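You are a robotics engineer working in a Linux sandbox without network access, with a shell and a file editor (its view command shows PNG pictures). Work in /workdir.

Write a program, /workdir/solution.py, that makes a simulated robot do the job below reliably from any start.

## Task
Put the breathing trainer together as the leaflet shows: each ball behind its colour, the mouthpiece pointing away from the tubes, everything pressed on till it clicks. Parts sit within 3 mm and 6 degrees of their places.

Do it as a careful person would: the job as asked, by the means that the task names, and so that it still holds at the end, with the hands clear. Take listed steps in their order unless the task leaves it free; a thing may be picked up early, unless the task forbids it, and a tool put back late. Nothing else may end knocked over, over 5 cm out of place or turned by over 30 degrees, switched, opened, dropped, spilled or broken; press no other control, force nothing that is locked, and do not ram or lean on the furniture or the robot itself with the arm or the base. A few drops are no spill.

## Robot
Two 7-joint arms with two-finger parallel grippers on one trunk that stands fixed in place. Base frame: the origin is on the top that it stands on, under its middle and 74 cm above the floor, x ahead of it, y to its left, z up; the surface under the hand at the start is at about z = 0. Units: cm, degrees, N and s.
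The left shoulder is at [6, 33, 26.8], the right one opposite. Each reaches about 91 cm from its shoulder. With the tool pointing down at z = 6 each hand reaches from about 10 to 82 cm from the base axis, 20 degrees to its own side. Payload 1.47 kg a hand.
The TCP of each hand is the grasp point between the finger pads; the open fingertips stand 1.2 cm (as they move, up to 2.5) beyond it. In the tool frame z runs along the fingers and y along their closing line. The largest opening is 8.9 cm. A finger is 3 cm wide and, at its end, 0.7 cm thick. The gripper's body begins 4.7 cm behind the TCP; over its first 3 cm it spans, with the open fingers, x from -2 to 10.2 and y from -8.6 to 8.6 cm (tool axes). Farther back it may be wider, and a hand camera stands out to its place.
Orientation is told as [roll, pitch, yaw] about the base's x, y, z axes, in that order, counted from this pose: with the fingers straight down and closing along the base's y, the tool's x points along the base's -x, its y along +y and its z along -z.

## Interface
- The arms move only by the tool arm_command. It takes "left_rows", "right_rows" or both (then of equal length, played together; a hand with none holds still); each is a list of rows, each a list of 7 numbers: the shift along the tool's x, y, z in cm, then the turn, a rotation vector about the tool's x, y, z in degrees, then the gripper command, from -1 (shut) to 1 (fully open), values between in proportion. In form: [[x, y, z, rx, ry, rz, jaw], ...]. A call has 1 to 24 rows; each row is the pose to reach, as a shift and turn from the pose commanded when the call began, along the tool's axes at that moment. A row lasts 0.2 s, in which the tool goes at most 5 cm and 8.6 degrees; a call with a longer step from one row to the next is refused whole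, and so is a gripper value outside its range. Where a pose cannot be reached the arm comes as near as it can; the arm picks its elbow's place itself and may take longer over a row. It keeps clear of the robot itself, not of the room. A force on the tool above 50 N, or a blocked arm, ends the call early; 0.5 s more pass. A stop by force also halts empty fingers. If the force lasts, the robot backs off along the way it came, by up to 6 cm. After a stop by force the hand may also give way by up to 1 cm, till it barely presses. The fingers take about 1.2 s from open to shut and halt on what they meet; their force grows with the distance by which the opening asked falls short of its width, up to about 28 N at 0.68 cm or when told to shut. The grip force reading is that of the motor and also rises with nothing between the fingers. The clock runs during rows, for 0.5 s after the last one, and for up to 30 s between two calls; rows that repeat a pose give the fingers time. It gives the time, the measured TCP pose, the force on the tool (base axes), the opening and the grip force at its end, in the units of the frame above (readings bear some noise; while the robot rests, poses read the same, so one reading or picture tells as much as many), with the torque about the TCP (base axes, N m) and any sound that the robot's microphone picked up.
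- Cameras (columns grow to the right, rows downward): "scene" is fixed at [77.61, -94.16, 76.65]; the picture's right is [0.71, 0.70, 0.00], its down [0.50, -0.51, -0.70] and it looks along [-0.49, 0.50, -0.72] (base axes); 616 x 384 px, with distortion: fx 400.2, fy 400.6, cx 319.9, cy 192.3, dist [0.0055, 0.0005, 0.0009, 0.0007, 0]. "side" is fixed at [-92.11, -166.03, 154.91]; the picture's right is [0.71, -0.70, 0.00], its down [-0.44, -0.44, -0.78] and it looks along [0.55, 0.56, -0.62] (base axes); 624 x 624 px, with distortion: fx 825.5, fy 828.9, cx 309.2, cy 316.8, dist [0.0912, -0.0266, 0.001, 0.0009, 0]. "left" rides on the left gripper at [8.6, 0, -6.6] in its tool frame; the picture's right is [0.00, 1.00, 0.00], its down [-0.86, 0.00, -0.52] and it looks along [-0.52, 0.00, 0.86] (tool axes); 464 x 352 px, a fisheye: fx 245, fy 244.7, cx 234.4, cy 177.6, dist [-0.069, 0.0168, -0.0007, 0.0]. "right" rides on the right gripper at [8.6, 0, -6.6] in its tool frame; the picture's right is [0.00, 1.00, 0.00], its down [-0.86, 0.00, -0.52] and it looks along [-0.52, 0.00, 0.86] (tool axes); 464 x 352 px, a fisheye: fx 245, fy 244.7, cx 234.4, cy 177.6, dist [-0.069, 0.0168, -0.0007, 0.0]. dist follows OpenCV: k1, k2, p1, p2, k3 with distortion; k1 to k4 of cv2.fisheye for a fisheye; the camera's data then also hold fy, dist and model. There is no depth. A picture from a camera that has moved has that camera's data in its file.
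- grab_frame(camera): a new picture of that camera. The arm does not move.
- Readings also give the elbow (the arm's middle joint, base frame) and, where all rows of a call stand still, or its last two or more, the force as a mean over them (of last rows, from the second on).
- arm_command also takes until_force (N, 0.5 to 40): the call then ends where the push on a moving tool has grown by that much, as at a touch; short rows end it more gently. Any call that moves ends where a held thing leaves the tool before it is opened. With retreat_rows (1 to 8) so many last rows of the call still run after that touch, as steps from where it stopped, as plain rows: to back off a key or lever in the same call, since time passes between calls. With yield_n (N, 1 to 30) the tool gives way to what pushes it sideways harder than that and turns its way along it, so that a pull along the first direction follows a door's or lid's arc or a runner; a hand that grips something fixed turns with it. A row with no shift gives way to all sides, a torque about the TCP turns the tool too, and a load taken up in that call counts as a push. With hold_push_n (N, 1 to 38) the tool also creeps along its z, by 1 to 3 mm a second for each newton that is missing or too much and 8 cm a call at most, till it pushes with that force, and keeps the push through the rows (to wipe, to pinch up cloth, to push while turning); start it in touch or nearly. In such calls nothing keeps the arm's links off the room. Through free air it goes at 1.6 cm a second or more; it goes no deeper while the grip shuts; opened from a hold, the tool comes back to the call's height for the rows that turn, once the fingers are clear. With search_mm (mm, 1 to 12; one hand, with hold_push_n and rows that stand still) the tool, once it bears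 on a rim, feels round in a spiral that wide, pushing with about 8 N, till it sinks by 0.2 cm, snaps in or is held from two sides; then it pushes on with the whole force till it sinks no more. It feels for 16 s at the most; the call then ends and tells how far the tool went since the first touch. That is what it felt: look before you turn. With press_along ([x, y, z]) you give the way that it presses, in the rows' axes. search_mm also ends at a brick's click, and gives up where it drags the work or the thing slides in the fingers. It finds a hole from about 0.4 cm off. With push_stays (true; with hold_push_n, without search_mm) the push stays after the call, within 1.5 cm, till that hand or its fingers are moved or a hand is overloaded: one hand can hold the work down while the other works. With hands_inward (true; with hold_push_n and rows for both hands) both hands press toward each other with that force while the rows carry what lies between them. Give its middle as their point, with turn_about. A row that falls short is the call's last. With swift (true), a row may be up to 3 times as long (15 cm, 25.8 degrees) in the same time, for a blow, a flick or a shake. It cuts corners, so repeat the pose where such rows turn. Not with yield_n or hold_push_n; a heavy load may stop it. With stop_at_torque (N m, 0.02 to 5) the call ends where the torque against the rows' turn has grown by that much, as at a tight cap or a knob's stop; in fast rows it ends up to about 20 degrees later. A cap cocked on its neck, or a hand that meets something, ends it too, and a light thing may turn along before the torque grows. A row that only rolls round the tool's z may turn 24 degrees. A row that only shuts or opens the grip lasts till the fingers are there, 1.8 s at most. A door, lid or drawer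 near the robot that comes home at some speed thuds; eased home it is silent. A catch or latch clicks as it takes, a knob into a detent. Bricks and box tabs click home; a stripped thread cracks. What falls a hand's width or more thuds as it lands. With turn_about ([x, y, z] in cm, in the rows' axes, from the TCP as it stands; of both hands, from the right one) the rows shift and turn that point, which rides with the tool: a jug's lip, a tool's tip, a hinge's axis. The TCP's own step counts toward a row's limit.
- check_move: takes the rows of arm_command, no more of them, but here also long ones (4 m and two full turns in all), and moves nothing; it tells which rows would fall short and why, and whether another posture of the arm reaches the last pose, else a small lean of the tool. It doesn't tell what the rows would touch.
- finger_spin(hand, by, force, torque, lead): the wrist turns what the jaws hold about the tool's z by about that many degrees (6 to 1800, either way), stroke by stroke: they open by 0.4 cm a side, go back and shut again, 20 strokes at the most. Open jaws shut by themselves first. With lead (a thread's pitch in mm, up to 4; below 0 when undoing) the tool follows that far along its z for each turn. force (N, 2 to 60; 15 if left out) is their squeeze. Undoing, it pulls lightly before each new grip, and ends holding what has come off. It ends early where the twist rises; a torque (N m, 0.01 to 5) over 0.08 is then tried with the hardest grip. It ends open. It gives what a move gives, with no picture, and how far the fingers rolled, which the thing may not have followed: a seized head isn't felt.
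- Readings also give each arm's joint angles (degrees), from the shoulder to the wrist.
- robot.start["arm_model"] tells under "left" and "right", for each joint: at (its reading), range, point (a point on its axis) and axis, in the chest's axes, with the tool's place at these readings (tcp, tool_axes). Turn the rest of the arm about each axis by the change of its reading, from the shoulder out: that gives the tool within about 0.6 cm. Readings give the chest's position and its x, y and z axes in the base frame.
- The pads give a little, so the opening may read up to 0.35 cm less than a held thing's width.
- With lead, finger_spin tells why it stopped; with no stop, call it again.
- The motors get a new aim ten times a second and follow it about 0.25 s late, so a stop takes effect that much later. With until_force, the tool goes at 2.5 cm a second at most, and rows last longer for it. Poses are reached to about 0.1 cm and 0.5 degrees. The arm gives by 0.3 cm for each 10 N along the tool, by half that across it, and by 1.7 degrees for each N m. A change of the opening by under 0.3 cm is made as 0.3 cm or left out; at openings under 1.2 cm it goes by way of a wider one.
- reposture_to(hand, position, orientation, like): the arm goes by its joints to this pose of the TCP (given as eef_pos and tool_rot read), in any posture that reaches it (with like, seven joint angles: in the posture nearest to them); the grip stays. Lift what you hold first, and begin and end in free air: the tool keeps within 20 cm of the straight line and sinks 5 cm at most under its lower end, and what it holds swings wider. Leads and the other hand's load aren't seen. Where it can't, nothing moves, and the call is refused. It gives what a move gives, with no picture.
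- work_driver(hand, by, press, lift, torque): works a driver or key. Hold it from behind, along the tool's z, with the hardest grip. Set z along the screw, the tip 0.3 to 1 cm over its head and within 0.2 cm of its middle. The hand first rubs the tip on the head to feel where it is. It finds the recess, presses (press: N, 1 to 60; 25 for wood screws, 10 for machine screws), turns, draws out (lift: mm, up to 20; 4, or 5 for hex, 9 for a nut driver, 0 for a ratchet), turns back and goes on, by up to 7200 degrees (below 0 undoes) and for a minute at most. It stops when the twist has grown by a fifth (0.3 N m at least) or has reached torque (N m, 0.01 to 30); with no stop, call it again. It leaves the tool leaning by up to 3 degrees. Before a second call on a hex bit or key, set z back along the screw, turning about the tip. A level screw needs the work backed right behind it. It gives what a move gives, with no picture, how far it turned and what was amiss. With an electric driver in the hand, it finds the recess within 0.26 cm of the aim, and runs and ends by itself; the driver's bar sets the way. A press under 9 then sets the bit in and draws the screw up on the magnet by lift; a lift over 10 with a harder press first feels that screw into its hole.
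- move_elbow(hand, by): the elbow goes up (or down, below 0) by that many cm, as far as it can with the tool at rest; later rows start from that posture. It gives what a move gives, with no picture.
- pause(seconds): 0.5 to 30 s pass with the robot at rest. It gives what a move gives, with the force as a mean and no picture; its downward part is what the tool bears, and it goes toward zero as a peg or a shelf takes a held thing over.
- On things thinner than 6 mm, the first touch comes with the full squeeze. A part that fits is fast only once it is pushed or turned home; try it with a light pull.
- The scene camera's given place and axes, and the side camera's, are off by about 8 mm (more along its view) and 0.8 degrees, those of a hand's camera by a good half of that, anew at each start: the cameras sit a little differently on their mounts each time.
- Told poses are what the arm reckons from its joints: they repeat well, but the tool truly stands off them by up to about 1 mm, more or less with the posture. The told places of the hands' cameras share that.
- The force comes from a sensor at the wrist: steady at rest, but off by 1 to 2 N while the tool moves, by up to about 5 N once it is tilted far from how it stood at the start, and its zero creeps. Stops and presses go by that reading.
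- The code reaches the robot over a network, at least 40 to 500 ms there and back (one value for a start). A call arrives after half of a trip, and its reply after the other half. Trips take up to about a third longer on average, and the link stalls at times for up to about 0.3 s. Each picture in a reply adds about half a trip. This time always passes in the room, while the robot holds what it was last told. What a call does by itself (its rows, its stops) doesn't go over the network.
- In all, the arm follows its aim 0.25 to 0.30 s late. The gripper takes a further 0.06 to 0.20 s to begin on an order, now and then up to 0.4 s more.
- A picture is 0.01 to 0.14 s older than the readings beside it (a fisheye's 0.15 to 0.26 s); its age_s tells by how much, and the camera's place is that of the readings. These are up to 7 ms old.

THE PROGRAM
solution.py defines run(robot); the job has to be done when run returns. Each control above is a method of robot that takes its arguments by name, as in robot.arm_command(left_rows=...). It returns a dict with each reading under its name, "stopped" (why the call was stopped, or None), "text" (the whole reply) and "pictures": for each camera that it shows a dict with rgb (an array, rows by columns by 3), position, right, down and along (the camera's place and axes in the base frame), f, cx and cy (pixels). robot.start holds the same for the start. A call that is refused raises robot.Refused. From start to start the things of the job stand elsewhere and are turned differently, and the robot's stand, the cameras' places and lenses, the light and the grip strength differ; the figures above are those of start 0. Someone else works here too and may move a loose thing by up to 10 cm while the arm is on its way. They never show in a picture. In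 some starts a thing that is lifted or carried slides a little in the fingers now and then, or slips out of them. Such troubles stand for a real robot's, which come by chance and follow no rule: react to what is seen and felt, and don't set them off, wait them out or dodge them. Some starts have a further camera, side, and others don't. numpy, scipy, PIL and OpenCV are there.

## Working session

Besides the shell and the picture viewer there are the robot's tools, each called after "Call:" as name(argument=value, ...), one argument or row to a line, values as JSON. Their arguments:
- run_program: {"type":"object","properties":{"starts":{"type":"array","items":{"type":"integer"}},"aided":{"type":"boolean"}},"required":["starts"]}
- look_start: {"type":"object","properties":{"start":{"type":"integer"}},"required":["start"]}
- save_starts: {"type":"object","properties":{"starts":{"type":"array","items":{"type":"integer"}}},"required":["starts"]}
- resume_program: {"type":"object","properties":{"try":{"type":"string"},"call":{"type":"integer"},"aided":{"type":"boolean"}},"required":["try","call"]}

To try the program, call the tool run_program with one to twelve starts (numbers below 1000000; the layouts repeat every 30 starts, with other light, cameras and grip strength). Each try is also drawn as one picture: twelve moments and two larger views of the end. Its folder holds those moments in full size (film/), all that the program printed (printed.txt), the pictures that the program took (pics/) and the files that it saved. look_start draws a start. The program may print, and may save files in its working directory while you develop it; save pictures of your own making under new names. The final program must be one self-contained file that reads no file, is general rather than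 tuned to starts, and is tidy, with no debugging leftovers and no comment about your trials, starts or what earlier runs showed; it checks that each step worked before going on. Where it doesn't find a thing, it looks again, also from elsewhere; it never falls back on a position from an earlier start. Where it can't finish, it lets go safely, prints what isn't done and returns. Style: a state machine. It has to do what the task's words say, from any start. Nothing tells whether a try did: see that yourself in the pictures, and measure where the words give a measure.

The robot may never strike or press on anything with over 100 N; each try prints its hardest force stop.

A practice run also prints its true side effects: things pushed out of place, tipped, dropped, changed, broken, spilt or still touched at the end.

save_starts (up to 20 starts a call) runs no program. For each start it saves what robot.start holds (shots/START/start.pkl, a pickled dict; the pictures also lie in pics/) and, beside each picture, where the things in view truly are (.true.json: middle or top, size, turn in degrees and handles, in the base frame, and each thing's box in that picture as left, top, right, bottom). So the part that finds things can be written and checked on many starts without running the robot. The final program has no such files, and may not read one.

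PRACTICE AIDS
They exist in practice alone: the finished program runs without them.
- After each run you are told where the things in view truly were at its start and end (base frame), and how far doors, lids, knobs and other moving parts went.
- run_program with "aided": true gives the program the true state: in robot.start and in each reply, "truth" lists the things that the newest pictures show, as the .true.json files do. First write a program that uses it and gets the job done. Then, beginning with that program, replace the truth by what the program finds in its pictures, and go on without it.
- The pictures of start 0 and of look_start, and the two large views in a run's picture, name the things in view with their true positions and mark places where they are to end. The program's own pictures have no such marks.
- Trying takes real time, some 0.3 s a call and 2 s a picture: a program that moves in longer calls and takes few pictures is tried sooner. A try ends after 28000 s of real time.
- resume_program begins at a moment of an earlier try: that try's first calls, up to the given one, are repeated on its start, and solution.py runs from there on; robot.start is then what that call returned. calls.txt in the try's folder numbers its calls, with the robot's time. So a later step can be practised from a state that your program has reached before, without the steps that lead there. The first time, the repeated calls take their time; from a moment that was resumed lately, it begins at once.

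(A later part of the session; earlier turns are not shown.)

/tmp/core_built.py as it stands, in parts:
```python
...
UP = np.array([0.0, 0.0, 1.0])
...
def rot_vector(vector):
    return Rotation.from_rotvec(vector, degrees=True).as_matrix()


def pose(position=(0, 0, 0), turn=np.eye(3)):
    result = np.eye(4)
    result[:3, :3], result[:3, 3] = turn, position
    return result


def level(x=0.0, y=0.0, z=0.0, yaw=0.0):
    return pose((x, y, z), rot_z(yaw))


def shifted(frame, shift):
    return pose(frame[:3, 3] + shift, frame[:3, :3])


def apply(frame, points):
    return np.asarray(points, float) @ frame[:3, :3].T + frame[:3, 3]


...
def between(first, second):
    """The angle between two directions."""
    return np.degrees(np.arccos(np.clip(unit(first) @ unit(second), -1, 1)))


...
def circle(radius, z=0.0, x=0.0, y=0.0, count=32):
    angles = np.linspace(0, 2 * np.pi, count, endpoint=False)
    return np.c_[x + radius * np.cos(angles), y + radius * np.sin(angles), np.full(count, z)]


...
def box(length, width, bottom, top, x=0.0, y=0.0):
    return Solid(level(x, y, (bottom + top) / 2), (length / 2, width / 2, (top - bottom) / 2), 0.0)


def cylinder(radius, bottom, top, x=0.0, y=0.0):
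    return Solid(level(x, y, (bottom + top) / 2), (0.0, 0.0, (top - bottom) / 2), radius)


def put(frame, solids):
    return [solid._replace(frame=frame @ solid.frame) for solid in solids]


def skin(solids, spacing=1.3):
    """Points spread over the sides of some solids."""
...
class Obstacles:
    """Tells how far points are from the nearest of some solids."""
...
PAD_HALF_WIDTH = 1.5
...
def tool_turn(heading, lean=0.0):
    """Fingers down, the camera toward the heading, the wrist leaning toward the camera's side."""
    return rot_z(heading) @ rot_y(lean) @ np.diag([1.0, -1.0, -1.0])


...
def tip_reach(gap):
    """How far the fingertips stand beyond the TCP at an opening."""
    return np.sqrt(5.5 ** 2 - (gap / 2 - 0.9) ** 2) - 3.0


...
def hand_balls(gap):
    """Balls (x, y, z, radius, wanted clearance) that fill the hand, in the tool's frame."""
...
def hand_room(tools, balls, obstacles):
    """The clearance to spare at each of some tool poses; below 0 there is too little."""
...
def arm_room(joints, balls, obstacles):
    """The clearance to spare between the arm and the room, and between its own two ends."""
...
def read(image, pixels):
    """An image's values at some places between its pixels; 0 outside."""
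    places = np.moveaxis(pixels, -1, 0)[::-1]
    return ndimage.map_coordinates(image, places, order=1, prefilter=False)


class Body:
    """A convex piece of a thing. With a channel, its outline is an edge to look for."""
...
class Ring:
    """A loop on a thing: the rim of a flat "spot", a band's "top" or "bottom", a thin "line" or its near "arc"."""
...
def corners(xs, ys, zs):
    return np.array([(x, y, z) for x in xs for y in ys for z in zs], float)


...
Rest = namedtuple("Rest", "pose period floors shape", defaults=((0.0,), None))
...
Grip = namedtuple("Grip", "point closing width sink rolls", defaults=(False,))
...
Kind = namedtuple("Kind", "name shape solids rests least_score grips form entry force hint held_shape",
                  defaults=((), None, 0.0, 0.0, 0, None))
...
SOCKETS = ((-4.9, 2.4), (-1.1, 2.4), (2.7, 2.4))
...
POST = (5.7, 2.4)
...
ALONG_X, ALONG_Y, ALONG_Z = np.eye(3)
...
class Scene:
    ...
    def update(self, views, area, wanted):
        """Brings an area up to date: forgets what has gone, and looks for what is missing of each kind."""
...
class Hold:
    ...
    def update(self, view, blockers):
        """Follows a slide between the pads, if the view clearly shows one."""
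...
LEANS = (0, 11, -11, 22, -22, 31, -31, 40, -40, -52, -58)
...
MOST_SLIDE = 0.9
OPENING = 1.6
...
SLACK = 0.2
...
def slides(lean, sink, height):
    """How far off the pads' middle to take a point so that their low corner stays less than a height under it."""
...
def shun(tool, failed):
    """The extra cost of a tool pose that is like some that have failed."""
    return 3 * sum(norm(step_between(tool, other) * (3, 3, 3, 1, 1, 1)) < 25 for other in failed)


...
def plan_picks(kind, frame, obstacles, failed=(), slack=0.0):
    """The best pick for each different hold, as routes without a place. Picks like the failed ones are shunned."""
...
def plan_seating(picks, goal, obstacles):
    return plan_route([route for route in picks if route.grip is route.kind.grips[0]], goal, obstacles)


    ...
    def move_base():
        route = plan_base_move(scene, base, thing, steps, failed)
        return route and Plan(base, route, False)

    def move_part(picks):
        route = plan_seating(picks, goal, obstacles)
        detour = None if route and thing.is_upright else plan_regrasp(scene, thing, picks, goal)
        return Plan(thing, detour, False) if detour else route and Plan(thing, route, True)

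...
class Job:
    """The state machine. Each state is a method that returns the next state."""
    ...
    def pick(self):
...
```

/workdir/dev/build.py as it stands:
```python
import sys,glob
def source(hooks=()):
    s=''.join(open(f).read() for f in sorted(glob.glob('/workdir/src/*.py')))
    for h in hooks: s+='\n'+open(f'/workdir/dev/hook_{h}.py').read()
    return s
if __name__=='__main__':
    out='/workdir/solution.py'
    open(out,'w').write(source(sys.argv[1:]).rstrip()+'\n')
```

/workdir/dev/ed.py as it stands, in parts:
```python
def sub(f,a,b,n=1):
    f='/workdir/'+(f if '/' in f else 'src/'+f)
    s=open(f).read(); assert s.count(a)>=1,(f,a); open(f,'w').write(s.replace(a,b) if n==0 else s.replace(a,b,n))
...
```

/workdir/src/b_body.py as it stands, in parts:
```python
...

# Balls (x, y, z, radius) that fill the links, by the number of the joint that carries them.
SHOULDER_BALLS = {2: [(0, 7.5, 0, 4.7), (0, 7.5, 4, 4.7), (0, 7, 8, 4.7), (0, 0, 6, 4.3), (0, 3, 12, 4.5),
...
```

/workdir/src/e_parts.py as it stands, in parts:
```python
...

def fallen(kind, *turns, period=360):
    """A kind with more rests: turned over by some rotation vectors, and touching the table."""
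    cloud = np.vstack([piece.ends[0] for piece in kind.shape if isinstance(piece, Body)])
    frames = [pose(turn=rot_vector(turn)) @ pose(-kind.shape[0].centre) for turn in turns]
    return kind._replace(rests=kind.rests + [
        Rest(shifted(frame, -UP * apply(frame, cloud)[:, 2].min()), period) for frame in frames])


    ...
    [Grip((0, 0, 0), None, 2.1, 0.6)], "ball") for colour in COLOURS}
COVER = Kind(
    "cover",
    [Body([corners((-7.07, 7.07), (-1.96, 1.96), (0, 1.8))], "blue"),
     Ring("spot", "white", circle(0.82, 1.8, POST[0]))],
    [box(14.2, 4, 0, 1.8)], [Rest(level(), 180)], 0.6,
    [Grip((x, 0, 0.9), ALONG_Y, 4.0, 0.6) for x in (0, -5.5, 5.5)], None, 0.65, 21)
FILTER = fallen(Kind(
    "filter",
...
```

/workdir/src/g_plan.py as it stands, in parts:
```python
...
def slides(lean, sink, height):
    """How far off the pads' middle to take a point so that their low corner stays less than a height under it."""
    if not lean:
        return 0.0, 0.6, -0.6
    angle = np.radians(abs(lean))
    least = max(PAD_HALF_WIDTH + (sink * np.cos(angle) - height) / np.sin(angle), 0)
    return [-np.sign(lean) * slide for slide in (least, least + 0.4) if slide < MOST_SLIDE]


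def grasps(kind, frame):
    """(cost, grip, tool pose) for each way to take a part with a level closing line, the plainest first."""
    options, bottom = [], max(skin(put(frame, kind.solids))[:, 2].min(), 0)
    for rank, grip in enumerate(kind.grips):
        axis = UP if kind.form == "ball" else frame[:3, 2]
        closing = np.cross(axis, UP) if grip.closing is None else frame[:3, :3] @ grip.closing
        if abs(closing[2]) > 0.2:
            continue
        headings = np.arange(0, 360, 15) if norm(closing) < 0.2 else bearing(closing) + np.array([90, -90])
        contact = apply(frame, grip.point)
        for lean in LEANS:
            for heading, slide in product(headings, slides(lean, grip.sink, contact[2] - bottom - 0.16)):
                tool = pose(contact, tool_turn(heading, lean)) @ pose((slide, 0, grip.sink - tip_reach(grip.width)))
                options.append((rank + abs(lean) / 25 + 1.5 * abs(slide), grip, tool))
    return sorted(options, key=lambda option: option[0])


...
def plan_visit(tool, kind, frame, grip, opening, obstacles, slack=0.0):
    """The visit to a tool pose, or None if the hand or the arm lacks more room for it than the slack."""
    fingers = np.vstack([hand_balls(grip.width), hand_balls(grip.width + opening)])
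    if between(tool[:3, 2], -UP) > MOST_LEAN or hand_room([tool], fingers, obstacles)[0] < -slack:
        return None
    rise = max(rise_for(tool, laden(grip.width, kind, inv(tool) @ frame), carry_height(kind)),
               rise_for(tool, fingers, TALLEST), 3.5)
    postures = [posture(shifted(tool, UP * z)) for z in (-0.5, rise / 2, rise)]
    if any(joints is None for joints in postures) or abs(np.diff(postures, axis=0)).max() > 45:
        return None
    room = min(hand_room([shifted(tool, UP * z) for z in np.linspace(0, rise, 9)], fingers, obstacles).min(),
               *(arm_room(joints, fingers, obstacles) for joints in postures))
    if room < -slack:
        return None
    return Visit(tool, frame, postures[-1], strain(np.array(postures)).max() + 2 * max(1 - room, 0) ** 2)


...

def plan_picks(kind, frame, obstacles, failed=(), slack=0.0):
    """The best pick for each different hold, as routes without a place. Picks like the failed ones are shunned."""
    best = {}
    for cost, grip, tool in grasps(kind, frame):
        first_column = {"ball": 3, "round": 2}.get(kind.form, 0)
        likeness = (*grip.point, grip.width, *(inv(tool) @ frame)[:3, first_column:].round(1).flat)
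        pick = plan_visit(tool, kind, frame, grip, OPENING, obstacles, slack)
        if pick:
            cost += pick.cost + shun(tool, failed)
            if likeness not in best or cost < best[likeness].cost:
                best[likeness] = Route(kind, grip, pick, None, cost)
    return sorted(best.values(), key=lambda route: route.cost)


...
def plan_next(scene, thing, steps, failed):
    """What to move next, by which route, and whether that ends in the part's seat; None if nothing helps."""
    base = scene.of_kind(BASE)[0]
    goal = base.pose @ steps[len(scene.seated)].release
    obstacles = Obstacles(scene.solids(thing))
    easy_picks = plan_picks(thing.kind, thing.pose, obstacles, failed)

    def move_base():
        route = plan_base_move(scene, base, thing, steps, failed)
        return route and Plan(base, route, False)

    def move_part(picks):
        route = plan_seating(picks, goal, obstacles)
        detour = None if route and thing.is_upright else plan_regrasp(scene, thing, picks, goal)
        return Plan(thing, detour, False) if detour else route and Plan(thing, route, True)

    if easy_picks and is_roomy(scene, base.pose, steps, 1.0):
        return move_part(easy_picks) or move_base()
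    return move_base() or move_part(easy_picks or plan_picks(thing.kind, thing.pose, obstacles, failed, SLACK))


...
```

View /tmp/v.png

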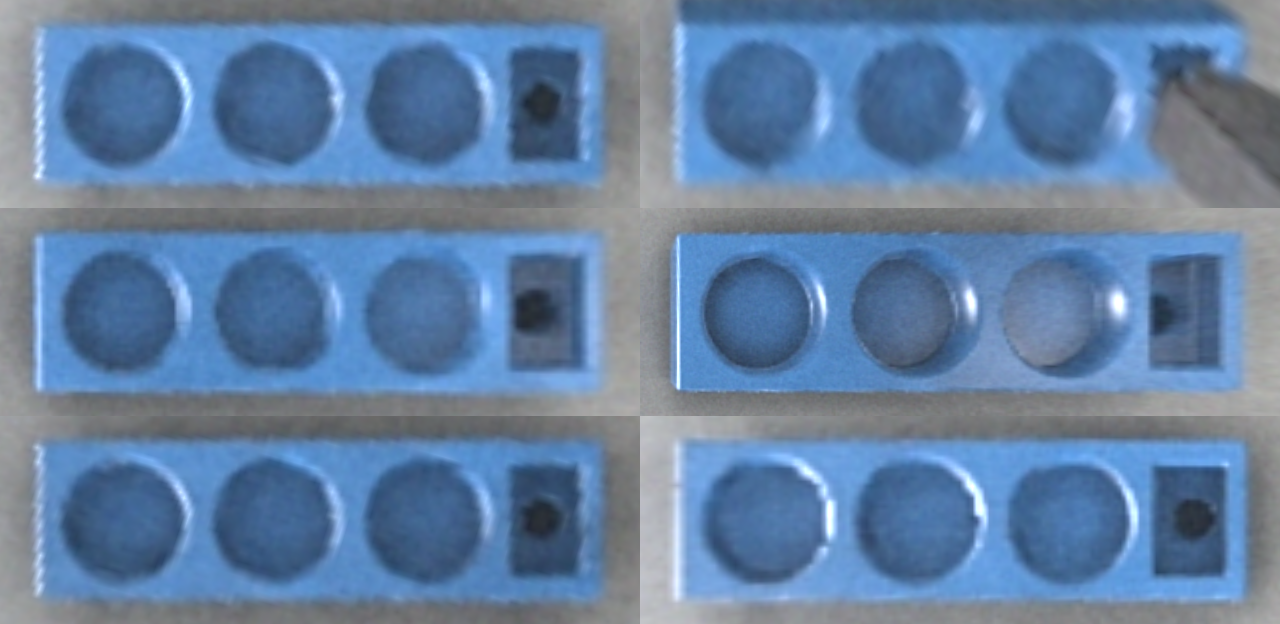

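```bash
cd /workdir/dev; cat ed.py; cp -r ../src ../src_v28; cat > /tmp/e.py <<'E'
import sys; sys.path.insert(0,'/workdir/dev')
from ed import *
sub('e_parts','''COVER = Kind(
    "cover",
    [Body([corners((-7.07, 7.07), (-1.96, 1.96), (0, 1.8))], "blue"),
     Ring("spot", "white", circle(0.82, 1.8, POST[0]))],
    [box(14.2, 4, 0, 1.8)], [Rest(level(), 180)], 0.6,
    [Grip((x, 0, 0.9), ALONG_Y, 4.0, 0.6) for x in (0, -5.5, 5.5)], None, 0.65, 21)
''','''COVER = fallen(Kind(
    "cover",
    [Body([corners((-7.07, 7.07), (-1.96, 1.96), (0, 1.8))], "blue"),
     *(Ring("spot", "dark", circle(1.55, 0, x)[::-1]) for x, _ in SOCKETS),
     Ring("spot", "white", circle(0.82, 1.8, POST[0]))],
    [box(14.2, 4, 0, 1.8)], [Rest(level(), 180)], 0.6,
    [Grip((0, 0, 0.9), ALONG_Y, 4.0, 0.6), *(Grip((x, 0, 0.9), ALONG_Y, 4.0, 0.3) for x in (-5.2, 5.2)),
     *(Grip((x, 0, 0.9), ALONG_Z, 1.8, 1.0) for x in (-5.2, 5.2))], None, 0.65, 21),
    *np.outer((90, -90, 180), ALONG_Y), *np.outer((90, -90), ALONG_X), period=180)
''')
sub('e_parts','''def fallen(kind, *turns, period=360):
    """A kind with more rests: turned over by some rotation vectors, and touching the table."""
    cloud = np.vstack([piece.ends[0] for piece in kind.shape if isinstance(piece, Body)])
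    frames = [pose(turn=rot_vector(turn)) @ pose(-kind.shape[0].centre) for turn in turns]
    return kind._replace(rests=kind.rests + [
        Rest(shifted(frame, -UP * apply(frame, cloud)[:, 2].min()), period) for frame in frames])
''','''def hull_points(kind):
    return np.unique(np.vstack([ends for piece in kind.shape if isinstance(piece, Body) for ends in piece.ends]), axis=0)


def fallen(kind, *turns, period=360):
    """A kind with more rests: turned over by some rotation vectors, and touching the table."""
    frames = [pose(turn=rot_vector(turn)) @ pose(-kind.shape[0].centre) for turn in turns]
    return kind._replace(rests=kind.rests + [
        Rest(shifted(frame, -UP * apply(frame, hull_points(kind))[:, 2].min()), period) for frame in frames])
''')
sub('b_body','''# Balls (x, y, z, radius) that fill the links''','''# The robot does not let its hand into this space round the arm's foot.
KEEP_OUT = Obstacles([cylinder(6.3, 0, 32, 6, -33), cylinder(6.6, 0, 17.2, 6.5, -33.3), cylinder(6.9, 3, 10.5, 7.4, -33)])

# Balls (x, y, z, radius) that fill the links''')
sub('g_plan','''def grasps(kind, frame):
    """(cost, grip, tool pose) for each way to take a part with a level closing line, the plainest first."""
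    options, bottom = [], max(skin(put(frame, kind.solids))[:, 2].min(), 0)
    for rank, grip in enumerate(kind.grips):
''','''def makeshift_grips(kind, frame):
    """Level grips across a part, wherever the pads would meet it at two points that face each other."""
    points, grips = hull_points(kind), []
    for closing in circle(1, count=24)[:12] @ frame[:3, :3]:
        along = points @ closing
        first, second = (points[abs(along - end) < 0.05].mean(axis=0) for end in (along.min(), along.max()))
        if between(second - first, closing) < 18 and np.ptp(along) < 6:
            grips.append(Grip((first + second) / 2, closing, round(np.ptp(along), 1), 0.6))
    return grips


def grasps(kind, frame, more_grips=()):
    """(cost, grip, tool pose) for each way to take a part with a level closing line, the plainest first."""
    options, solids = [], put(frame, kind.solids)
    bottom = max(skin(solids)[:, 2].min(), 0)
    for rank, grip in enumerate([*kind.grips, *more_grips]):
''')
sub('g_plan','''        contact = apply(frame, grip.point)
        for lean in LEANS:
            for heading, slide in product(headings, slides(lean, grip.sink, contact[2] - bottom - 0.16)):
                tool = pose(contact, tool_turn(heading, lean)) @ pose((slide, 0, grip.sink - tip_reach(grip.width)))
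                options.append((rank + abs(lean) / 25 + 1.5 * abs(slide), grip, tool))
''','''        contact = apply(frame, grip.point)
        for lean in LEANS:
            for heading, slide in product(headings, slides(lean, grip.sink, contact[2] - bottom - 0.16)):
                tool = pose(contact, tool_turn(heading, lean)) @ pose((slide, 0, grip.sink - tip_reach(grip.width)))
                if hand_room([tool], hand_balls(grip.width + OPENING), part)[0] > -SLACK:
                    options.append((min(rank, 2) + abs(lean) / 25 + 1.5 * abs(slide), grip, tool))
''')
sub('g_plan','''    options, solids = [], put(frame, kind.solids)
    bottom = max(skin(solids)[:, 2].min(), 0)
''','''    options, solids = [], put(frame, kind.solids)
    part, bottom = Obstacles(solids), max(skin(solids)[:, 2].min(), 0)
''')
sub('g_plan','''    room = min(hand_room([shifted(tool, UP * z) for z in np.linspace(0, rise, 9)], fingers, obstacles).min(),
               *(arm_room(joints, fingers, obstacles) for joints in postures))
    if room < -slack:
        return None
''','''    tools = [shifted(tool, UP * z) for z in np.linspace(0, rise, 9)]
    room = min(hand_room(tools, fingers, obstacles).min(), *(arm_room(joints, fingers, obstacles) for joints in postures))
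    if room < -slack or hand_room(tools, fingers, KEEP_OUT).min() < -slack:
        return None
''')
sub('g_plan','''def plan_picks(kind, frame, obstacles, failed=(), slack=0.0):''','''def plan_picks(kind, frame, obstacles, failed=(), slack=0.0, more_grips=()):''')
sub('g_plan','''    for cost, grip, tool in grasps(kind, frame):
        first_column''','''    for cost, grip, tool in grasps(kind, frame, more_grips):
        first_column''')
sub('g_plan','''    def move_part(picks):
        route = plan_seating(picks, goal, obstacles)
''','''    def move_part():
        picks = easy_picks
        if not picks or shun(picks[0].pick.tool, failed):
            picks = plan_picks(thing.kind, thing.pose, obstacles, failed, SLACK, makeshift_grips(thing.kind, thing.pose))
        route = plan_seating(picks, goal, obstacles)
''')
sub('g_plan','''        return move_part(easy_picks) or move_base()
    return move_base() or move_part(easy_picks or plan_picks(thing.kind, thing.pose, obstacles, failed, SLACK))
''','''        return move_part() or move_base()
    return move_base() or move_part()
''')
E
python3 t_plan.py > /tmp/plan_old.txt; python3 /tmp/e.py;  python3 t_plan.py > /tmp/plan_new.txt; diff <(cut -d' ' -f1,3- /tmp/plan_old.txt) <(cut -d' ' -f1,3- /tmp/plan_new.txt); cut -d' ' -f2 /tmp/plan_old.txt | tr '\n' ' '; echo; cut -d' ' -f2 /tmp/plan_new.txt | tr '\n' ' '
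```

```text
def sub(f,a,b,n=1):
    f='/workdir/'+(f if '/' in f else 'src/'+f)
    s=open(f).read(); assert s.count(a)>=1,(f,a); open(f,'w').write(s.replace(a,b) if n==0 else s.replace(a,b,n))
def cut(f,a,b,new=''):
    f='/workdir/'+(f if '/' in f else 'src/'+f)
    s=open(f).read(); i=s.index(a); j=s.index(b,i) if b else len(s); open(f,'w').write(s[:i]+new+s[j:])
13s 14s 12s 14s 10s 14s 10s 13s 14s 12s 10s 11s 11s 12s 12s 13s 11s 11s 12s 15s 12s 12s 15s 13s 13s 15s 15s 11s 12s 13s 
14s 14s 14s 14s 11s 14s 10s 13s 14s 13s 11s 11s 11s 12s 12s 13s 11s 11s 12s 16s 11s 13s 16s 13s 13s 15s 15s 11s 11s 13s Traceback (most recent call last):
  File "/tmp/e.py", line 3, in <module>
    sub('e_parts','''COVER = Kind(
    ~~~^^^^^^^^^^^^^^^^^^^^^^^^^^^
        "cover",
        ^^^^^^^^
    ...<12 lines>...
        *np.outer((90, -90, 180), ALONG_Y), *np.outer((90, -90), ALONG_X), period=180)
        ^^^^^^^^^^^^^^^^^^^^^^^^^^^^^^^^^^^^^^^^^^^^^^^^^^^^^^^^^^^^^^^^^^^^^^^^^^^^^^
    ''')
    ^^^^
  File "/workdir/dev/ed.py", line 3, in sub
    s=open(f).read(); assert s.count(a)>=1,(f,a); open(f,'w').write(s.replace(a,b) if n==0 else s.replace(a,b,n))
      ~~~~^^^
FileNotFoundError: [Errno 2] No such file or directory: '/workdir/src/e_parts'
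```

```bash
cd /workdir/dev; cat > ed.py <<'E'
def path(f): return '/workdir/'+(f if '/' in f else 'src/'+f+('' if f.endswith('.py') else '.py'))
def sub(f,a,b,n=1):
    f=path(f)
    s=open(f).read(); assert s.count(a)>=1,(f,a); open(f,'w').write(s.replace(a,b) if n==0 else s.replace(a,b,n))
def cut(f,a,b,new=''):
    f=path(f)
    s=open(f).read(); i=s.index(a); j=s.index(b,i) if b else len(s); open(f,'w').write(s[:i]+new+s[j:])
E
python3 /tmp/e.py &&  python3 t_plan.py > /tmp/plan_new.txt; diff <(cut -d' ' -f1,3- /tmp/plan_old.txt) <(cut -d' ' -f1,3- /tmp/plan_new.txt); cut -d' ' -f2 /tmp/plan_new.txt | tr '\n' ' '; cat t_fall.py
```

```text
6c6
< 5 move mou (13,-41,-77)>(36,-34,0) 40/0.7>40/2.2 | move mou (36,-34,0)>(36,-36,-150) 40/0.5>1/0.2
---
> 5 move mou (13,-41,-77)>(35,-38,60) 31/0.6>31/1.5 | move mou (35,-38,60)>(36,-39,150) 40/0.2>1/0.2
17c17
< 16 move cov (46,-69,-188)>(24,-63,0) 0/0.1>0/0.1
---
> 16 move cov (46,-69,-188)>(24,-63,0) 0/0.2>0/0.1
16s 16s 16s 16s 13s 17s 12s 15s 16s 15s 12s 13s 13s 14s 15s 15s 14s 13s 15s 19s 14s 16s 20s 17s 18s 19s 19s 15s 14s 15s from truthscene import *
import time,sys
from multiprocessing import Pool
def one(a):
    s,ki,ri=a; rng=np.random.default_rng(s*100+ki*10+ri)
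    sc=scene_of(s)
    if sc.stands is None:
        sheet=level(47,-45,0,0)@pose(turn=rot_y(LEAFLET_TILT)); sc.stands=put(sheet,[box(12,LEAFLET_WIDTH+2,0,LEAFLET_LENGTH,6)])
    ys=[t.pose[1,3] for t in sc.loose]; g=sc.grid; sc.bare=(g.y>min(ys)-6)&(g.y<max(ys)+8)&(g.x<46)
    steps=leaflet_steps(COLOURS); t0=time.time()
    for st in steps[:ki]: sc.loose.remove(sc.of_kind(st.kind)[0]); sc.seated.append(st)
    kind=steps[ki].kind; th=sc.of_kind(kind)[0]; sc.loose.remove(th); c=th.centre; base=sc.of_kind(BASE)[0]
    while True:
        p=c+(base.centre-c)*rng.uniform(0,.6)+rng.normal(0,5,3); th=Thing(kind,level(*p[:2],0,rng.uniform(0,360))@kind.rests[ri].pose)
        if Obstacles(sc.solids()).distance(skin(put(th.pose,kind.solids))+(0,0,.1)).min()>0: break
    sc.loose.append(th); out=[]; at=th.centre
    for k in range(6):
        P=plan_next(sc,th,steps,())
        if not P: out.append('NONE'); break
        t,r=P.thing,P.route
        if P.to_seat: break
        t.pose=r.place.part; out.append('%s%d(%d>%d)'%(r.kind.name[0],[x is rest_of(t.kind,t.pose) for x in t.kind.rests].index(True),between(r.pick.tool[:3,2],-UP),between(r.place.tool[:3,2],-UP)))
    return '%s r%d s%d (%.0f,%.0f) %.0fs '%(kind.name,ri,s,*at[:2],time.time()-t0)+' '.join(out)
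if __name__=='__main__':
    st=leaflet_steps(COLOURS); n=int(sys.argv[1]); o=int(sys.argv[2]); jobs=[((7*ki+3*ri+11*k+o)%30,ki,ri) for ki in map(int,sys.argv[3:] or (1,6,7,8)) for ri in range(len(st[ki].kind.rests)) for k in range(n)]
    for l in Pool(2).imap(one,jobs): print(l,flush=True)
```

```bash
cd /workdir/dev; python3 t_fall.py 3 0 6
```

```text
cover r0 s12 (33,-54) 0s 
cover r0 s23 (19,-62) 1s b0(0>0)
cover r0 s4 (48,-76) 0s 
cover r1 s15 (31,2) 42s 
cover r1 s26 (36,-60) 38s b0(0>0)
cover r1 s7 (36,-18) 39s 
cover r2 s18 (38,-29) 257s b0(0>0) b0(0>0) b0(0>0) b0(0>0) b0(0>0) b0(0>0)
cover r2 s29 (35,-48) 47s 
cover r2 s10 (40,-57) 268s b0(0>0) b0(0>0) b0(0>0) b0(0>0) b0(0>0) b0(0>0)
Still running in the background as job /tmp/bash_jobs.1000/b16d6b6234c8 (pid 8027).
```

```bash
kill -- -$(cat /tmp/bash_jobs.1000/b16d6b6234c8/pid); cd /workdir/dev; cat > /tmp/e.py <<'E'
import sys; sys.path.insert(0,'/workdir/dev')
from ed import *
sub('g_plan','''    least = max(PAD_HALF_WIDTH + (sink * np.cos(angle) - height) / np.sin(angle), 0)
    return [-np.sign(lean) * slide for slide in (least, least + 0.4) if slide < MOST_SLIDE]
''','''    least = PAD_HALF_WIDTH + (sink * np.cos(angle) - height) / np.sin(angle)
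    return [-np.sign(lean) * slide for slide in (max(least, 0), max(least, 0) + 0.4, -0.8) if least <= slide < MOST_SLIDE]
''')
E
python3 /tmp/e.py; timeout 500 python3 t_fall.py 3 0 6
```

```text
cover r0 s12 (33,-54) 0s 
cover r0 s23 (19,-62) 1s b0(0>0)
cover r0 s4 (48,-76) 0s 
cover r1 s15 (31,2) 1s c0(52>38)
cover r1 s26 (36,-60) 2s b0(0>0) c0(52>38)
cover r1 s7 (36,-18) 4s c1(0>0) c0(58>32)
cover r2 s18 (38,-29) 7s c2(0>0) c0(52>38)
cover r2 s29 (35,-48) 1s c0(52>38)
cover r2 s10 (40,-57) 1s c0(31>59)
cover r3 s21 (38,-53) 6s c1(40>50) c0(52>38)
cover r3 s2 (29,-22) 5s c1(31>59) c0(58>32)
cover r3 s13 (37,-69) 4s c2(31>59) c0(52>38)
cover r4 s24 (53,-53) 9s c4(0>0) c1(52>38) c0(52>38)
cover r4 s5 (29,-5) 5s c1(40>50) c0(52>38)
cover r4 s16 (38,-69) 6s c1(40>50) c0(52>38)
cover r5 s27 (32,-49) 5s c2(40>50) c0(40>50)
cover r5 s8 (39,-55) 4s c1(40>50) c0(58>32)
cover r5 s19 (35,-61) 6s b0(11>11) c1(31>59) c0(52>38)
```

```bash
cd /workdir/dev; cat > hook_assume.py <<'E'
# practice only: resumes with the first steps taken as done
SEATED=6
_study=Job.study_base
def study_and_assume(s):
    r=_study(s); s.scene.seated=s.steps[:SEATED]; return r
Job.study_base=study_and_assume
E
cd ..; python3 dev/build.py log assume
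```

```text
(no output)
```

Call:
resume_program(
  try="028_start154",
  call=298,
  aided=true,
)

```text
start 154: the program crashed; ended at 428 s after 0 calls; force stops 0; side effects: none; picture: runs/031_start154/film.png
truly, at the start (base frame, cm): trainer base middle [22.8, -51.0, 6.9], turned 17.0 degrees; red ball middle [17.1, -30.8, 1.7], turned -180.0 degrees; yellow ball middle [15.2, -17.6, 1.7], turned -167.0 degrees; green ball middle [17.1, -24.8, 1.7], turned -180.0 degrees; clear tube middle [25.0, -18.8, 6.4], turned -180.0 degrees; clear tube middle [25.1, -24.8, 6.4], turned -180.0 degrees; clear tube middle [25.1, -30.8, 6.4], turned -180.0 degrees; trainer cover middle [43.9, -75.1, 0.9], turned 154.0 degrees; air filter middle [36.9, -61.5, 1.9], turned 159.0 degrees; mouthpiece middle [14.1, -71.0, 1.6], turned -95.0 degrees; red lead middle [38.4, -1.3, 0.2]; blue lead middle [38.5, -10.3, 0.2]; lead chart middle [59.1, 16.0, 8.9], turned -90.0 degrees; red plug middle [23.7, -3.6, 0.6], turned -90.0 degrees; blue plug middle [23.7, -8.0, 0.6], turned -90.0 degrees; red plug middle [23.7, 1.0, 0.6], turned -90.0 degrees
truly, at the end (base frame, cm): trainer base middle [22.7, -51.1, 6.9], turned 18.0 degrees; red ball middle [17.3, -50.3, 2.7], turned 7.0 degrees; yellow ball middle [20.9, -49.1, 2.7], turned -105.0 degrees; green ball middle [24.5, -48.0, 2.7], turned 139.0 degrees; clear tube middle [24.5, -48.0, 7.4], turned 2.0 degrees; clear tube middle [20.9, -49.1, 7.4], turned 153.0 degrees; clear tube middle [17.3, -50.3, 7.4], turned 93.0 degrees; trainer cover middle [41.4, -77.8, 0.9], turned 142.0 degrees; air filter middle [36.9, -61.5, 1.9], turned 159.0 degrees; mouthpiece middle [14.1, -71.0, 1.6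], turned -95.0 degrees; filter holder middle [27.0, -64.0, 0.5], turned -90.0 degrees; leaflet middle [58.0, -42.8, 13.3], turned -88.0 degrees
Traceback (most recent call last):
  File "solution.py", line 2129, in run
    REC=Recorder(robot); JOB=Job(REC); JOB.run()
                             ~~~^^^^^
  File "solution.py", line 1647, in __init__
    self.robot, self.arm, self.lens, self.scene = robot, Arm(robot), Lens(robot.start), Scene()
                                                                     ~~~~^^^^^^^^^^^^^
  File "solution.py", line 452, in __init__
    self.mount = inv(tool_pose(start, "right")) @ told_camera(start["pictures"]["right"])
                                                              ~~~~~~~~~~~~~~~~~^^^^^^^^^
KeyError: 'right'
```

```bash
cd /workdir; cut -c1-200 runs/031_start154/log.txt | head -120; cat runs/031_start154/printed.txt
```

```text
Traceback (most recent call last):
  File "solution.py", line 2129, in run
    REC=Recorder(robot); JOB=Job(REC); JOB.run()
                             ~~~^^^^^
  File "solution.py", line 1647, in __init__
    self.robot, self.arm, self.lens, self.scene = robot, Arm(robot), Lens(robot.start), Scene()
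                                                                     ~~~~^^^^^^^^^^^^^
  File "solution.py", line 452, in __init__
    self.mount = inv(tool_pose(start, "right")) @ told_camera(start["pictures"]["right"])
                                                              ~~~~~~~~~~~~~~~~~^^^^^^^^^
KeyError: 'right'
```

```bash
cd /workdir/dev; cat >> hook_assume.py <<'E'
_run=run
def run(robot):
    if 'right' not in robot.start.get('pictures',{}):
        r=robot.pause(seconds=1); robot.start.update(r); robot.start['pictures']=robot.grab_frame(camera='right')['pictures']
    _run(robot)
E
cd ..; python3 dev/build.py log assume
```

```text
(no output)
```

Call:
resume_program(
  try="028_start154",
  call=298,
  aided=true,
)

```text
start 154: the program ran to its end; ended at 744 s after 196 calls; force stops 0; side effects: none; picture: runs/032_start154/film.png
truly, at the start (base frame, cm): trainer base middle [22.8, -51.0, 6.9], turned 17.0 degrees; red ball middle [17.1, -30.8, 1.7], turned -180.0 degrees; yellow ball middle [15.2, -17.6, 1.7], turned -167.0 degrees; green ball middle [17.1, -24.8, 1.7], turned -180.0 degrees; clear tube middle [25.0, -18.8, 6.4], turned -180.0 degrees; clear tube middle [25.1, -24.8, 6.4], turned -180.0 degrees; clear tube middle [25.1, -30.8, 6.4], turned -180.0 degrees; trainer cover middle [43.9, -75.1, 0.9], turned 154.0 degrees; air filter middle [36.9, -61.5, 1.9], turned 159.0 degrees; mouthpiece middle [14.1, -71.0, 1.6], turned -95.0 degrees; red lead middle [38.4, -1.3, 0.2]; blue lead middle [38.5, -10.3, 0.2]; lead chart middle [59.1, 16.0, 8.9], turned -90.0 degrees; red plug middle [23.7, -3.6, 0.6], turned -90.0 degrees; blue plug middle [23.7, -8.0, 0.6], turned -90.0 degrees; red plug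 middle [23.7, 1.0, 0.6], turned -90.0 degrees
truly, at the end (base frame, cm): trainer base middle [22.6, -51.0, 6.9], turned 17.0 degrees; red ball middle [17.2, -50.3, 2.7], turned 6.0 degrees; yellow ball middle [20.8, -49.1, 2.7], turned -107.0 degrees; green ball middle [24.4, -48.0, 2.7], turned 139.0 degrees; clear tube middle [24.4, -47.9, 7.4], turned 2.0 degrees; clear tube middle [20.8, -49.1, 7.4], turned 153.0 degrees; clear tube middle [17.2, -50.2, 7.4], turned 93.0 degrees; trainer cover middle [21.8, -48.8, 13.4], turned 18.0 degrees; air filter middle [28.0, -52.5, 3.5], turned 154.0 degrees; mouthpiece middle [28.3, -53.5, 6.0], turned 17.0 degrees; filter holder middle [27.0, -64.0, 0.5], turned -90.0 degrees; leaflet middle [58.0, -42.8, 13.3], turned -88.0 degrees; peg drainer middle [20.8, -24.3, 1.0], turned -90.0 degrees
The trainer is together.
```

```bash
cd /workdir; cut -c1-200 runs/032_start154/log.txt | head -120; cat runs/032_start154/printed.txt
```

```text
PREPARE call 0 t 429.7 cpu 0
SURVEY call 5 t 439.9 cpu 0
   leaflet ['[47.25 -44.25 0.00]'] []
   spot base 6 views [0.79 0.47 0.20 0.16 0.15]  ['err [-0.39 -0.64 -0.05] dyaw -0.0']
CHOOSE call 23 t None cpu 2
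STUDY_BASE call 23 t None cpu 2
   spot tray 6 views [0.92 0.86 0.86 0.82 0.81]  ['err [-0.07 -0.06 0.00] dyaw -0.0 tilt 0.0/0', 'err [11.06 36.38 0.00] dyaw -89.9 tilt 0.0/0']
   spot cover 6 views [0.95 0.95 0.67 0.64 0.51]  ['err [0.02 0.10 0.00] tilt 178.2/180']
   spot filter 6 views [0.58 0.58 0.52 0.50 0.37]  ['err [0.00 0.03 0.02] tilt 0.0/0']
   spot mouthpiece 6 views [0.94 0.93 0.59 0.52 0.52]  ['err [-0.02 0.04 -0.05] dyaw -0.1 tilt 0.0/0']
   spot red ball 6 views [0.62 0.61 0.58 0.56 0.40]  []
   spot yellow ball 6 views [0.33 0.23 0.08 0.00 0.00]  []
   spot green ball 6 views [0.60 0.53 0.44 0.36 0.32]  []
   lens [-0.68 0.05 0.74 0.19 -0.07 -0.04] [1.02 1.01 0.96] err [-0.12 0.11 -0.05] dyaw -0.4 ['red ball', 'yellow ball', 'green ball']
CHOOSE call 36 t None cpu 16
VERIFY call 36 t None cpu 16
   spot cover 3 views [0.79 0.78 0.51 0.51 0.48]  ['err [1.72 -1.29 0.00] tilt 178.4/180']
   study cover True 3 views [0.90 0.89 0.79 0.78 0.56]  err [-0.05 0.09 0.00] tilt 178.3/180
CHOOSE call 45 t None cpu 23
   plan ('cover', False, 'lean 40>49 cost 25.6', '[41.37 -77.70 1.80]', '[36.45 -41.22 7.07]')
PICK call 45 t None cpu 27
   track cover True 0.95/222 err [-0.06 0.09 0.00] tilt 178.3/180
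   track cover True 0.88/309 0.90/530 0.92/530 err [-0.07 0.09 0.00] tilt 178.6/180
   closed 4.0 27.2 [-0.2, 0.7, -0.5]
   hold0 0.92/319 0.90 bias [-0.11 0.03 0.04 0.31 0.57 -0.10] err [0.02 -0.00 -0.07] tilt 178.7/180
CARRY call 58 t 535.8 cpu 28
   hold same 0.86 err [0.00 0.04 -0.11] tilt 178.6/180 n 60
SET_DOWN call 62 t 541.4 cpu 28
   hold (1, 0.23) 0.84/300 saw [-0.06 -0.00 -0.07 0.01 -6.73 0.04] SLID [-0.06 -0.00 -0.07 0.01 -6.73 0.04] gap 4.0 err [0.02 -0.18 -0.09] tilt 83.1/84 n 64
   hold same 0.75 err [0.05 -0.16 -0.04] tilt 90.0/91 n 67
CHOOSE call 71 t 556.6 cpu 28
   plan ('cover', False, 'lean 52>38 cost 12.6', '[36.45 -41.22 7.07]', '[36.00 -36.00 0.00]')
PICK call 71 t 556.6 cpu 29
   track cover True 1.00/46 err [-0.12 0.06 -0.03] tilt 90.0/90
   track cover True 1.00/82 1.00/129 1.00/128 err [-0.15 0.03 -0.03] tilt 90.1/90
   closed 4.0 27.4 [0.2, 0.6, -0.8]
   hold0 0.99/112 0.98 bias [-0.02 0.01 -0.07 -0.28 0.09 -0.09] err [0.05 -0.15 0.00] tilt 90.1/90
CARRY call 85 t 579.3 cpu 29
   hold same 0.99 err [0.03 -0.20 -0.05] tilt 90.1/90 n 87
SET_DOWN call 89 t 584.2 cpu 29
   hold same 0.82 err [0.06 -0.14 -0.04] dyaw -0.1 tilt 0.1/0 n 91
   hold same 0.83 err [0.07 -0.22 -0.03] dyaw -0.1 tilt 0.1/0 n 94
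CHOOSE call 98 t 600.5 cpu 29
   plan ('cover', True, 'lean 0>0 cost 1.0', '[36.00 -36.00 0.00]', '[21.85 -48.70 12.50]')
PICK call 98 t 600.5 cpu 29
   track cover True 1.00/137 err [-0.14 0.08 0.00] dyaw 0.1 tilt 0.0/0
   track cover True 0.92/144 1.00/281 1.00/281 err [-0.14 0.03 0.00] dyaw 0.1 tilt 0.0/0
   closed 4.0 28.4 [-0.1, 0.8, -0.8]
   hold0 1.00/123 1.00 bias [-0.04 0.01 -0.05 -0.02 0.01 -0.40] err [0.06 0.13 0.02] dyaw 0.0 tilt 0.1/0
CARRY call 112 t 623.6 cpu 30
   hold same 1.00 err [0.00 0.06 0.01] dyaw 0.1 tilt 0.1/0 n 114
ALIGN call 115 t 626.5 cpu 30
   hold same 0.98 err [0.10 0.08 0.04] dyaw -0.3 tilt 0.0/0 n 117
   track base True 0.96/81 0.99/81 err [-0.14 0.12 -0.05] dyaw -0.4
   hold same 0.99 err [0.16 0.01 0.07] dyaw -0.3 tilt 0.0/0 n 120
   track base True 0.98/85 0.97/166 0.99/166 err [-0.13 0.11 -0.05] dyaw -0.3
FEEL call 120 t None cpu 30
   bear 0 short [0.11 -0.07 0.14] cop [-1.21 2.53] F [0.1, 2.9, 7.1]  n 124
PRESS_ON call 124 t 637.2 cpu 30
   sink True [0.29 18.90] short [0.10 -0.00 0.03] F [1.4, 1.5, -0.3] ['heard: snap'] n 125
CHOOSE call 127 t 642.5 cpu 30
   plan ('filter', True, 'lean 22>22 cost 2.5', '[36.90 -61.47 0.00]', '[28.05 -52.39 1.55]')
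PICK call 127 t 642.5 cpu 32
   track filter True 0.76/100 err [-0.08 0.04 0.02] tilt 0.0/0
   track filter True 0.99/159 0.95/259 0.95/259 err [-0.07 0.02 0.02] tilt 0.0/0
   closed 3.75 28.2 [-0.4, 0.3, 0.4]
   hold0 1.00/141 0.99 bias [-0.09 0.02 -0.05 -0.13 -1.11 0.05] err [-0.08 -0.06 0.07] tilt 0.0/0
CARRY call 140 t 665.0 cpu 32
   hold same 0.91 err [-0.08 -0.03 0.13] tilt 0.0/0 n 142
ALIGN call 143 t 667.9 cpu 32
   hold same 0.92 err [-0.11 0.03 0.09] tilt 0.2/0 n 145
   track base True 1.00/184 1.00/183 err [-0.07 0.02 -0.05] dyaw -0.4
   hold same 0.91 err [-0.10 0.02 0.09] tilt 0.3/0 n 148
   track base True 0.98/153 0.99/336 0.99/336 err [-0.07 0.01 -0.05] dyaw -0.4
FEEL call 148 t None cpu 32
   bear 0 short [0.01 0.01 0.15] cop [1.06 0.14] F [-2.5, 3.0, 7.8]  n 152
PRESS_ON call 152 t 683.3 cpu 32
   sink True [0.30 14.20] short [-0.00 0.01 0.04] F [-1.4, 1.0, 0.1] ['heard: snap'] n 153
CHOOSE call 155 t 688.9 cpu 32
   plan ('mouthpiece', True, 'lean 0>0 cost 1.6', '[15.13 -71.06 0.00]', '[28.01 -52.40 4.40]')
PICK call 155 t 688.9 cpu 32
   track mouthpiece True 0.88/62 err [-0.01 0.02 -0.05] dyaw 0.8 tilt 0.0/0
   track mouthpiece True 0.93/121 0.91/183 0.91/184 err [-0.07 0.02 -0.05] dyaw 0.0 tilt 0.0/0
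   closed 2.48 28.0 [-0.5, 1.0, -0.8]
   hold0 0.69/118 0.82 bias [-0.24 0.05 0.04 -0.45 -0.15 0.14] err [0.31 -0.00 0.09] dyaw 1.0 tilt 0.1/0
CARRY call 169 t 711.1 cpu 33
   hold same 0.82 err [0.31 0.01 0.05] dyaw 1.1 tilt 0.3/0 n 171
ALIGN call 172 t 715.0 cpu 33
   hold same 0.84 err [0.02 0.05 0.03] dyaw 0.5 tilt 0.3/0 n 174
   track base True 0.99/111 0.99/111 err [-0.08 0.11 -0.05] dyaw 0.6
   hold same 0.79 err [0.10 0.07 0.08] dyaw 0.5 tilt 0.3/0 n 177
   track base True 0.91/110 0.93/222 0.94/222 err [-0.08 0.07 -0.05] dyaw 0.5
FEEL call 177 t None cpu 33
   bear 0 short [0.06 -0.04 0.57] cop [-0.25 0.63] F [-0.2, 1.9, 6.0]  n 182
SQUARE_UP call 182 t 728.6 cpu 33
   hold (1, 0.1) 0.78/117 saw [-0.02 0.00 -0.06 0.00 1.35 -0.06] SLID [-0.02 0.00 -0.06 0.00 1.35 -0.06] gap 2.48 err [0.04 0.08 0.05] dyaw 0.5 tilt 1.4/2 n 185
   track base True 0.98/109 0.98/110 err [-0.09 0.04 -0.05] dyaw 0.5
   off_seat [0.05 -0.04 0.63 -1.25 -0.30 0.11]
PRESS_ON call 185 t None cpu 33
   sink True [0.78 15.10] short [0.04 -0.03 0.08] F [-0.6, 1.5, 1.1] ['heard: snap'] n 186
CHOOSE call 188 t 738.1 cpu 33
INSPECT call 188 t 738.1 cpu 33
   track base True 0.94/120 0.99/234 0.97/237 err [-0.10 0.02 -0.05] dyaw 0.6
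   inseat tube behind the red dot True 0.85/39 [0.18 0.11 0.00 -0.28 -0.49 -0.00] err [-0.01 0.20 0.00] tilt 0.6/0
   inseat tube behind the yellow dot True 0.94/31 [0.08 -0.16 0.00 -0.03 -0.57 -0.00] err [-0.00 -0.07 0.00] tilt 0.6/0
   inseat tube behind the green dot True 0.90/30 [-0.02 -0.13 -0.00 0.72 0.49 -0.00] err [0.04 -0.16 -0.01] tilt 0.9/0
   inseat red ball True [0.29 0.27] err [-0.10 0.13 -0.00]
   inseat yellow ball True [0.34 0.36] err [-0.07 0.07 -0.00]
   inseat green ball True [0.08 0.04] err [-0.05 0.12 -0.00]
   inseat cover True 1.00/185 [-0.00 -0.04 0.05 -1.34 -0.09 0.51] err [-0.02 0.08 0.05] dyaw 0.1 tilt 1.3/0
   inseat filter True 0.61/88 [-0.04 0.03 0.03 -0.51 0.61 -0.00] err [-0.05 0.15 -0.00] tilt 0.8/0
   inseat mouthpiece True 0.78/147 [-0.01 0.03 0.02 -0.60 -0.35 -0.21] err [-0.04 0.14 -0.02] dyaw 0.4 tilt 0.7/0
The trainer is together.
```

```bash
cd /workdir; grep -h -B8 "slipped out" runs/0[12]*/log.txt | grep -E "plan \(|slipped|DROP" | cut -c1-110 | head -5; for f in runs/0*/log.txt; do awk -v f=${f:5:12} '/plan \(/{p=$2 $3} /DROP /{d=1} /slipped out/{print f,p,(d?"forced":"REAL"),$12,$14,$15,$16; d=0}' $f; done | cut -c1-90 | paste - - | head -40
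```

```text
   plan ('cover', True, 'lean 0>0 cost 0.6', '[46.06 -68.99 0.00]', '[27.85 -45.64 12.50]')
   !! Dropped the part slipped out of the fingers | call 269 tool [45.92 -68.96 18.76] gap 2.66 stopped in row
   !! Dropped the part slipped out of the fingers | call 75 tool [15.02 -51.28 16.78] gap 0.0 stopped in row 6
   !! Dropped the part slipped out of the fingers | call 86 tool [0.55 -67.83 22.83] gap 0.0 stopped in row 3 
   plan ('cover', True, 'lean 0>0 cost 1.0', '[33.94 -73.52 0.00]', '[23.28 -52.86 12.50]')
016_start46/ ('cover',True, REAL 269 [45.92 -68.96 18.76]	016_start57/ ('tube',True, REAL 75 [15.02 -51.28 16.78]
018_start56/ ('tube',True, REAL 86 [0.55 -67.83 22.83]	025_start107 ('cover',True, REAL 239 [34.09 -73.55 18.78]
025_start107 ('mouthpiece',True, REAL 356 [11.15 -74.26 11.09]	026_start111 ('tube',True, forced 56 [21.22 -24.41 24.98]
026_start111 ('tube',True, forced 104 [24.53 -12.89 26.85]	026_start111 ('tube',True, forced 161 [24.52 -13.01 25.61]
026_start111 ('redball', forced 218 [13.69 -21.86 16.66]	026_start111 ('yellowball', forced 314 [16.88 -10.81 13.33]
026_start111 ('greenball', forced 372 [15.33 -16.16 13.10]	026_start111 ('cover',True, forced 466 [38.17 -58.21 15.55]
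026_start111 ('filter',True, forced 529 [14.47 -69.83 15.80]	026_start111 ('mouthpiece',False, forced 621 [20.48 -63.16 12.71]
026_start112 ('tube',True, forced 56 [19.44 -6.51 18.85]	026_start112 ('tube',True, forced 107 [18.30 5.27 23.42]
026_start112 ('tube',True, forced 164 [18.20 5.24 18.19]	026_start112 ('redball', forced 220 [10.11 -8.96 15.71]
026_start112 ('yellowball', forced 390 [8.64 3.83 12.91]	026_start112 ('greenball', forced 689 [10.37 -1.11 17.25]
026_start112 ('cover',True, forced 775 [35.26 -43.00 14.61]	026_start112 ('filter',True, forced 831 [18.56 -15.10 15.40]
026_start112 ('mouthpiece',False, forced 989 [18.74 -49.73 10.58]	026_start113 ('tube',True, forced 56 [26.59 -38.35 23.27]
026_start113 ('tube',True, forced 104 [24.77 -26.63 25.41]	026_start113 ('tube',True, forced 160 [24.76 -26.47 20.85]
026_start113 ('redball', forced 222 [18.68 -39.82 11.98]	026_start113 ('yellowball', forced 280 [16.96 -27.57 18.19]
026_start113 ('greenball', forced 422 [17.90 -33.95 14.31]	026_start113 ('cover',True, forced 593 [15.42 -76.73 9.72]
026_start113 ('filter',True, forced 651 [15.97 -52.19 16.98]	026_start114 ('tube',True, forced 56 [24.45 -10.99 21.78]
026_start114 ('tube',True, forced 115 [23.54 -5.10 27.22]	026_start114 ('tube',True, forced 171 [23.58 -5.19 18.46]
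026_start114 ('redball', forced 225 [19.02 -3.98 17.12]	026_start114 ('yellowball', forced 283 [14.76 -0.45 12.75]
026_start114 ('greenball', forced 341 [15.53 -6.51 17.03]	026_start114 ('cover',True, forced 399 [53.14 -53.43 14.24]
026_start114 ('filter',True, forced 456 [37.82 -36.29 11.28]	026_start114 ('mouthpiece',False, forced 559 [18.75 -54.40 18.54]
027_start119 ('mouthpiece',True, REAL 393 [17.81 -63.26 13.54]	027_start120 ('cover',True, REAL 257 [45.55 -78.99 11.61]
028_start143 ('base',False, REAL 63 [35.21 -35.90 18.53]	028_start154 ('cover',True, REAL 296 [43.84 -75.09 15.74]
```

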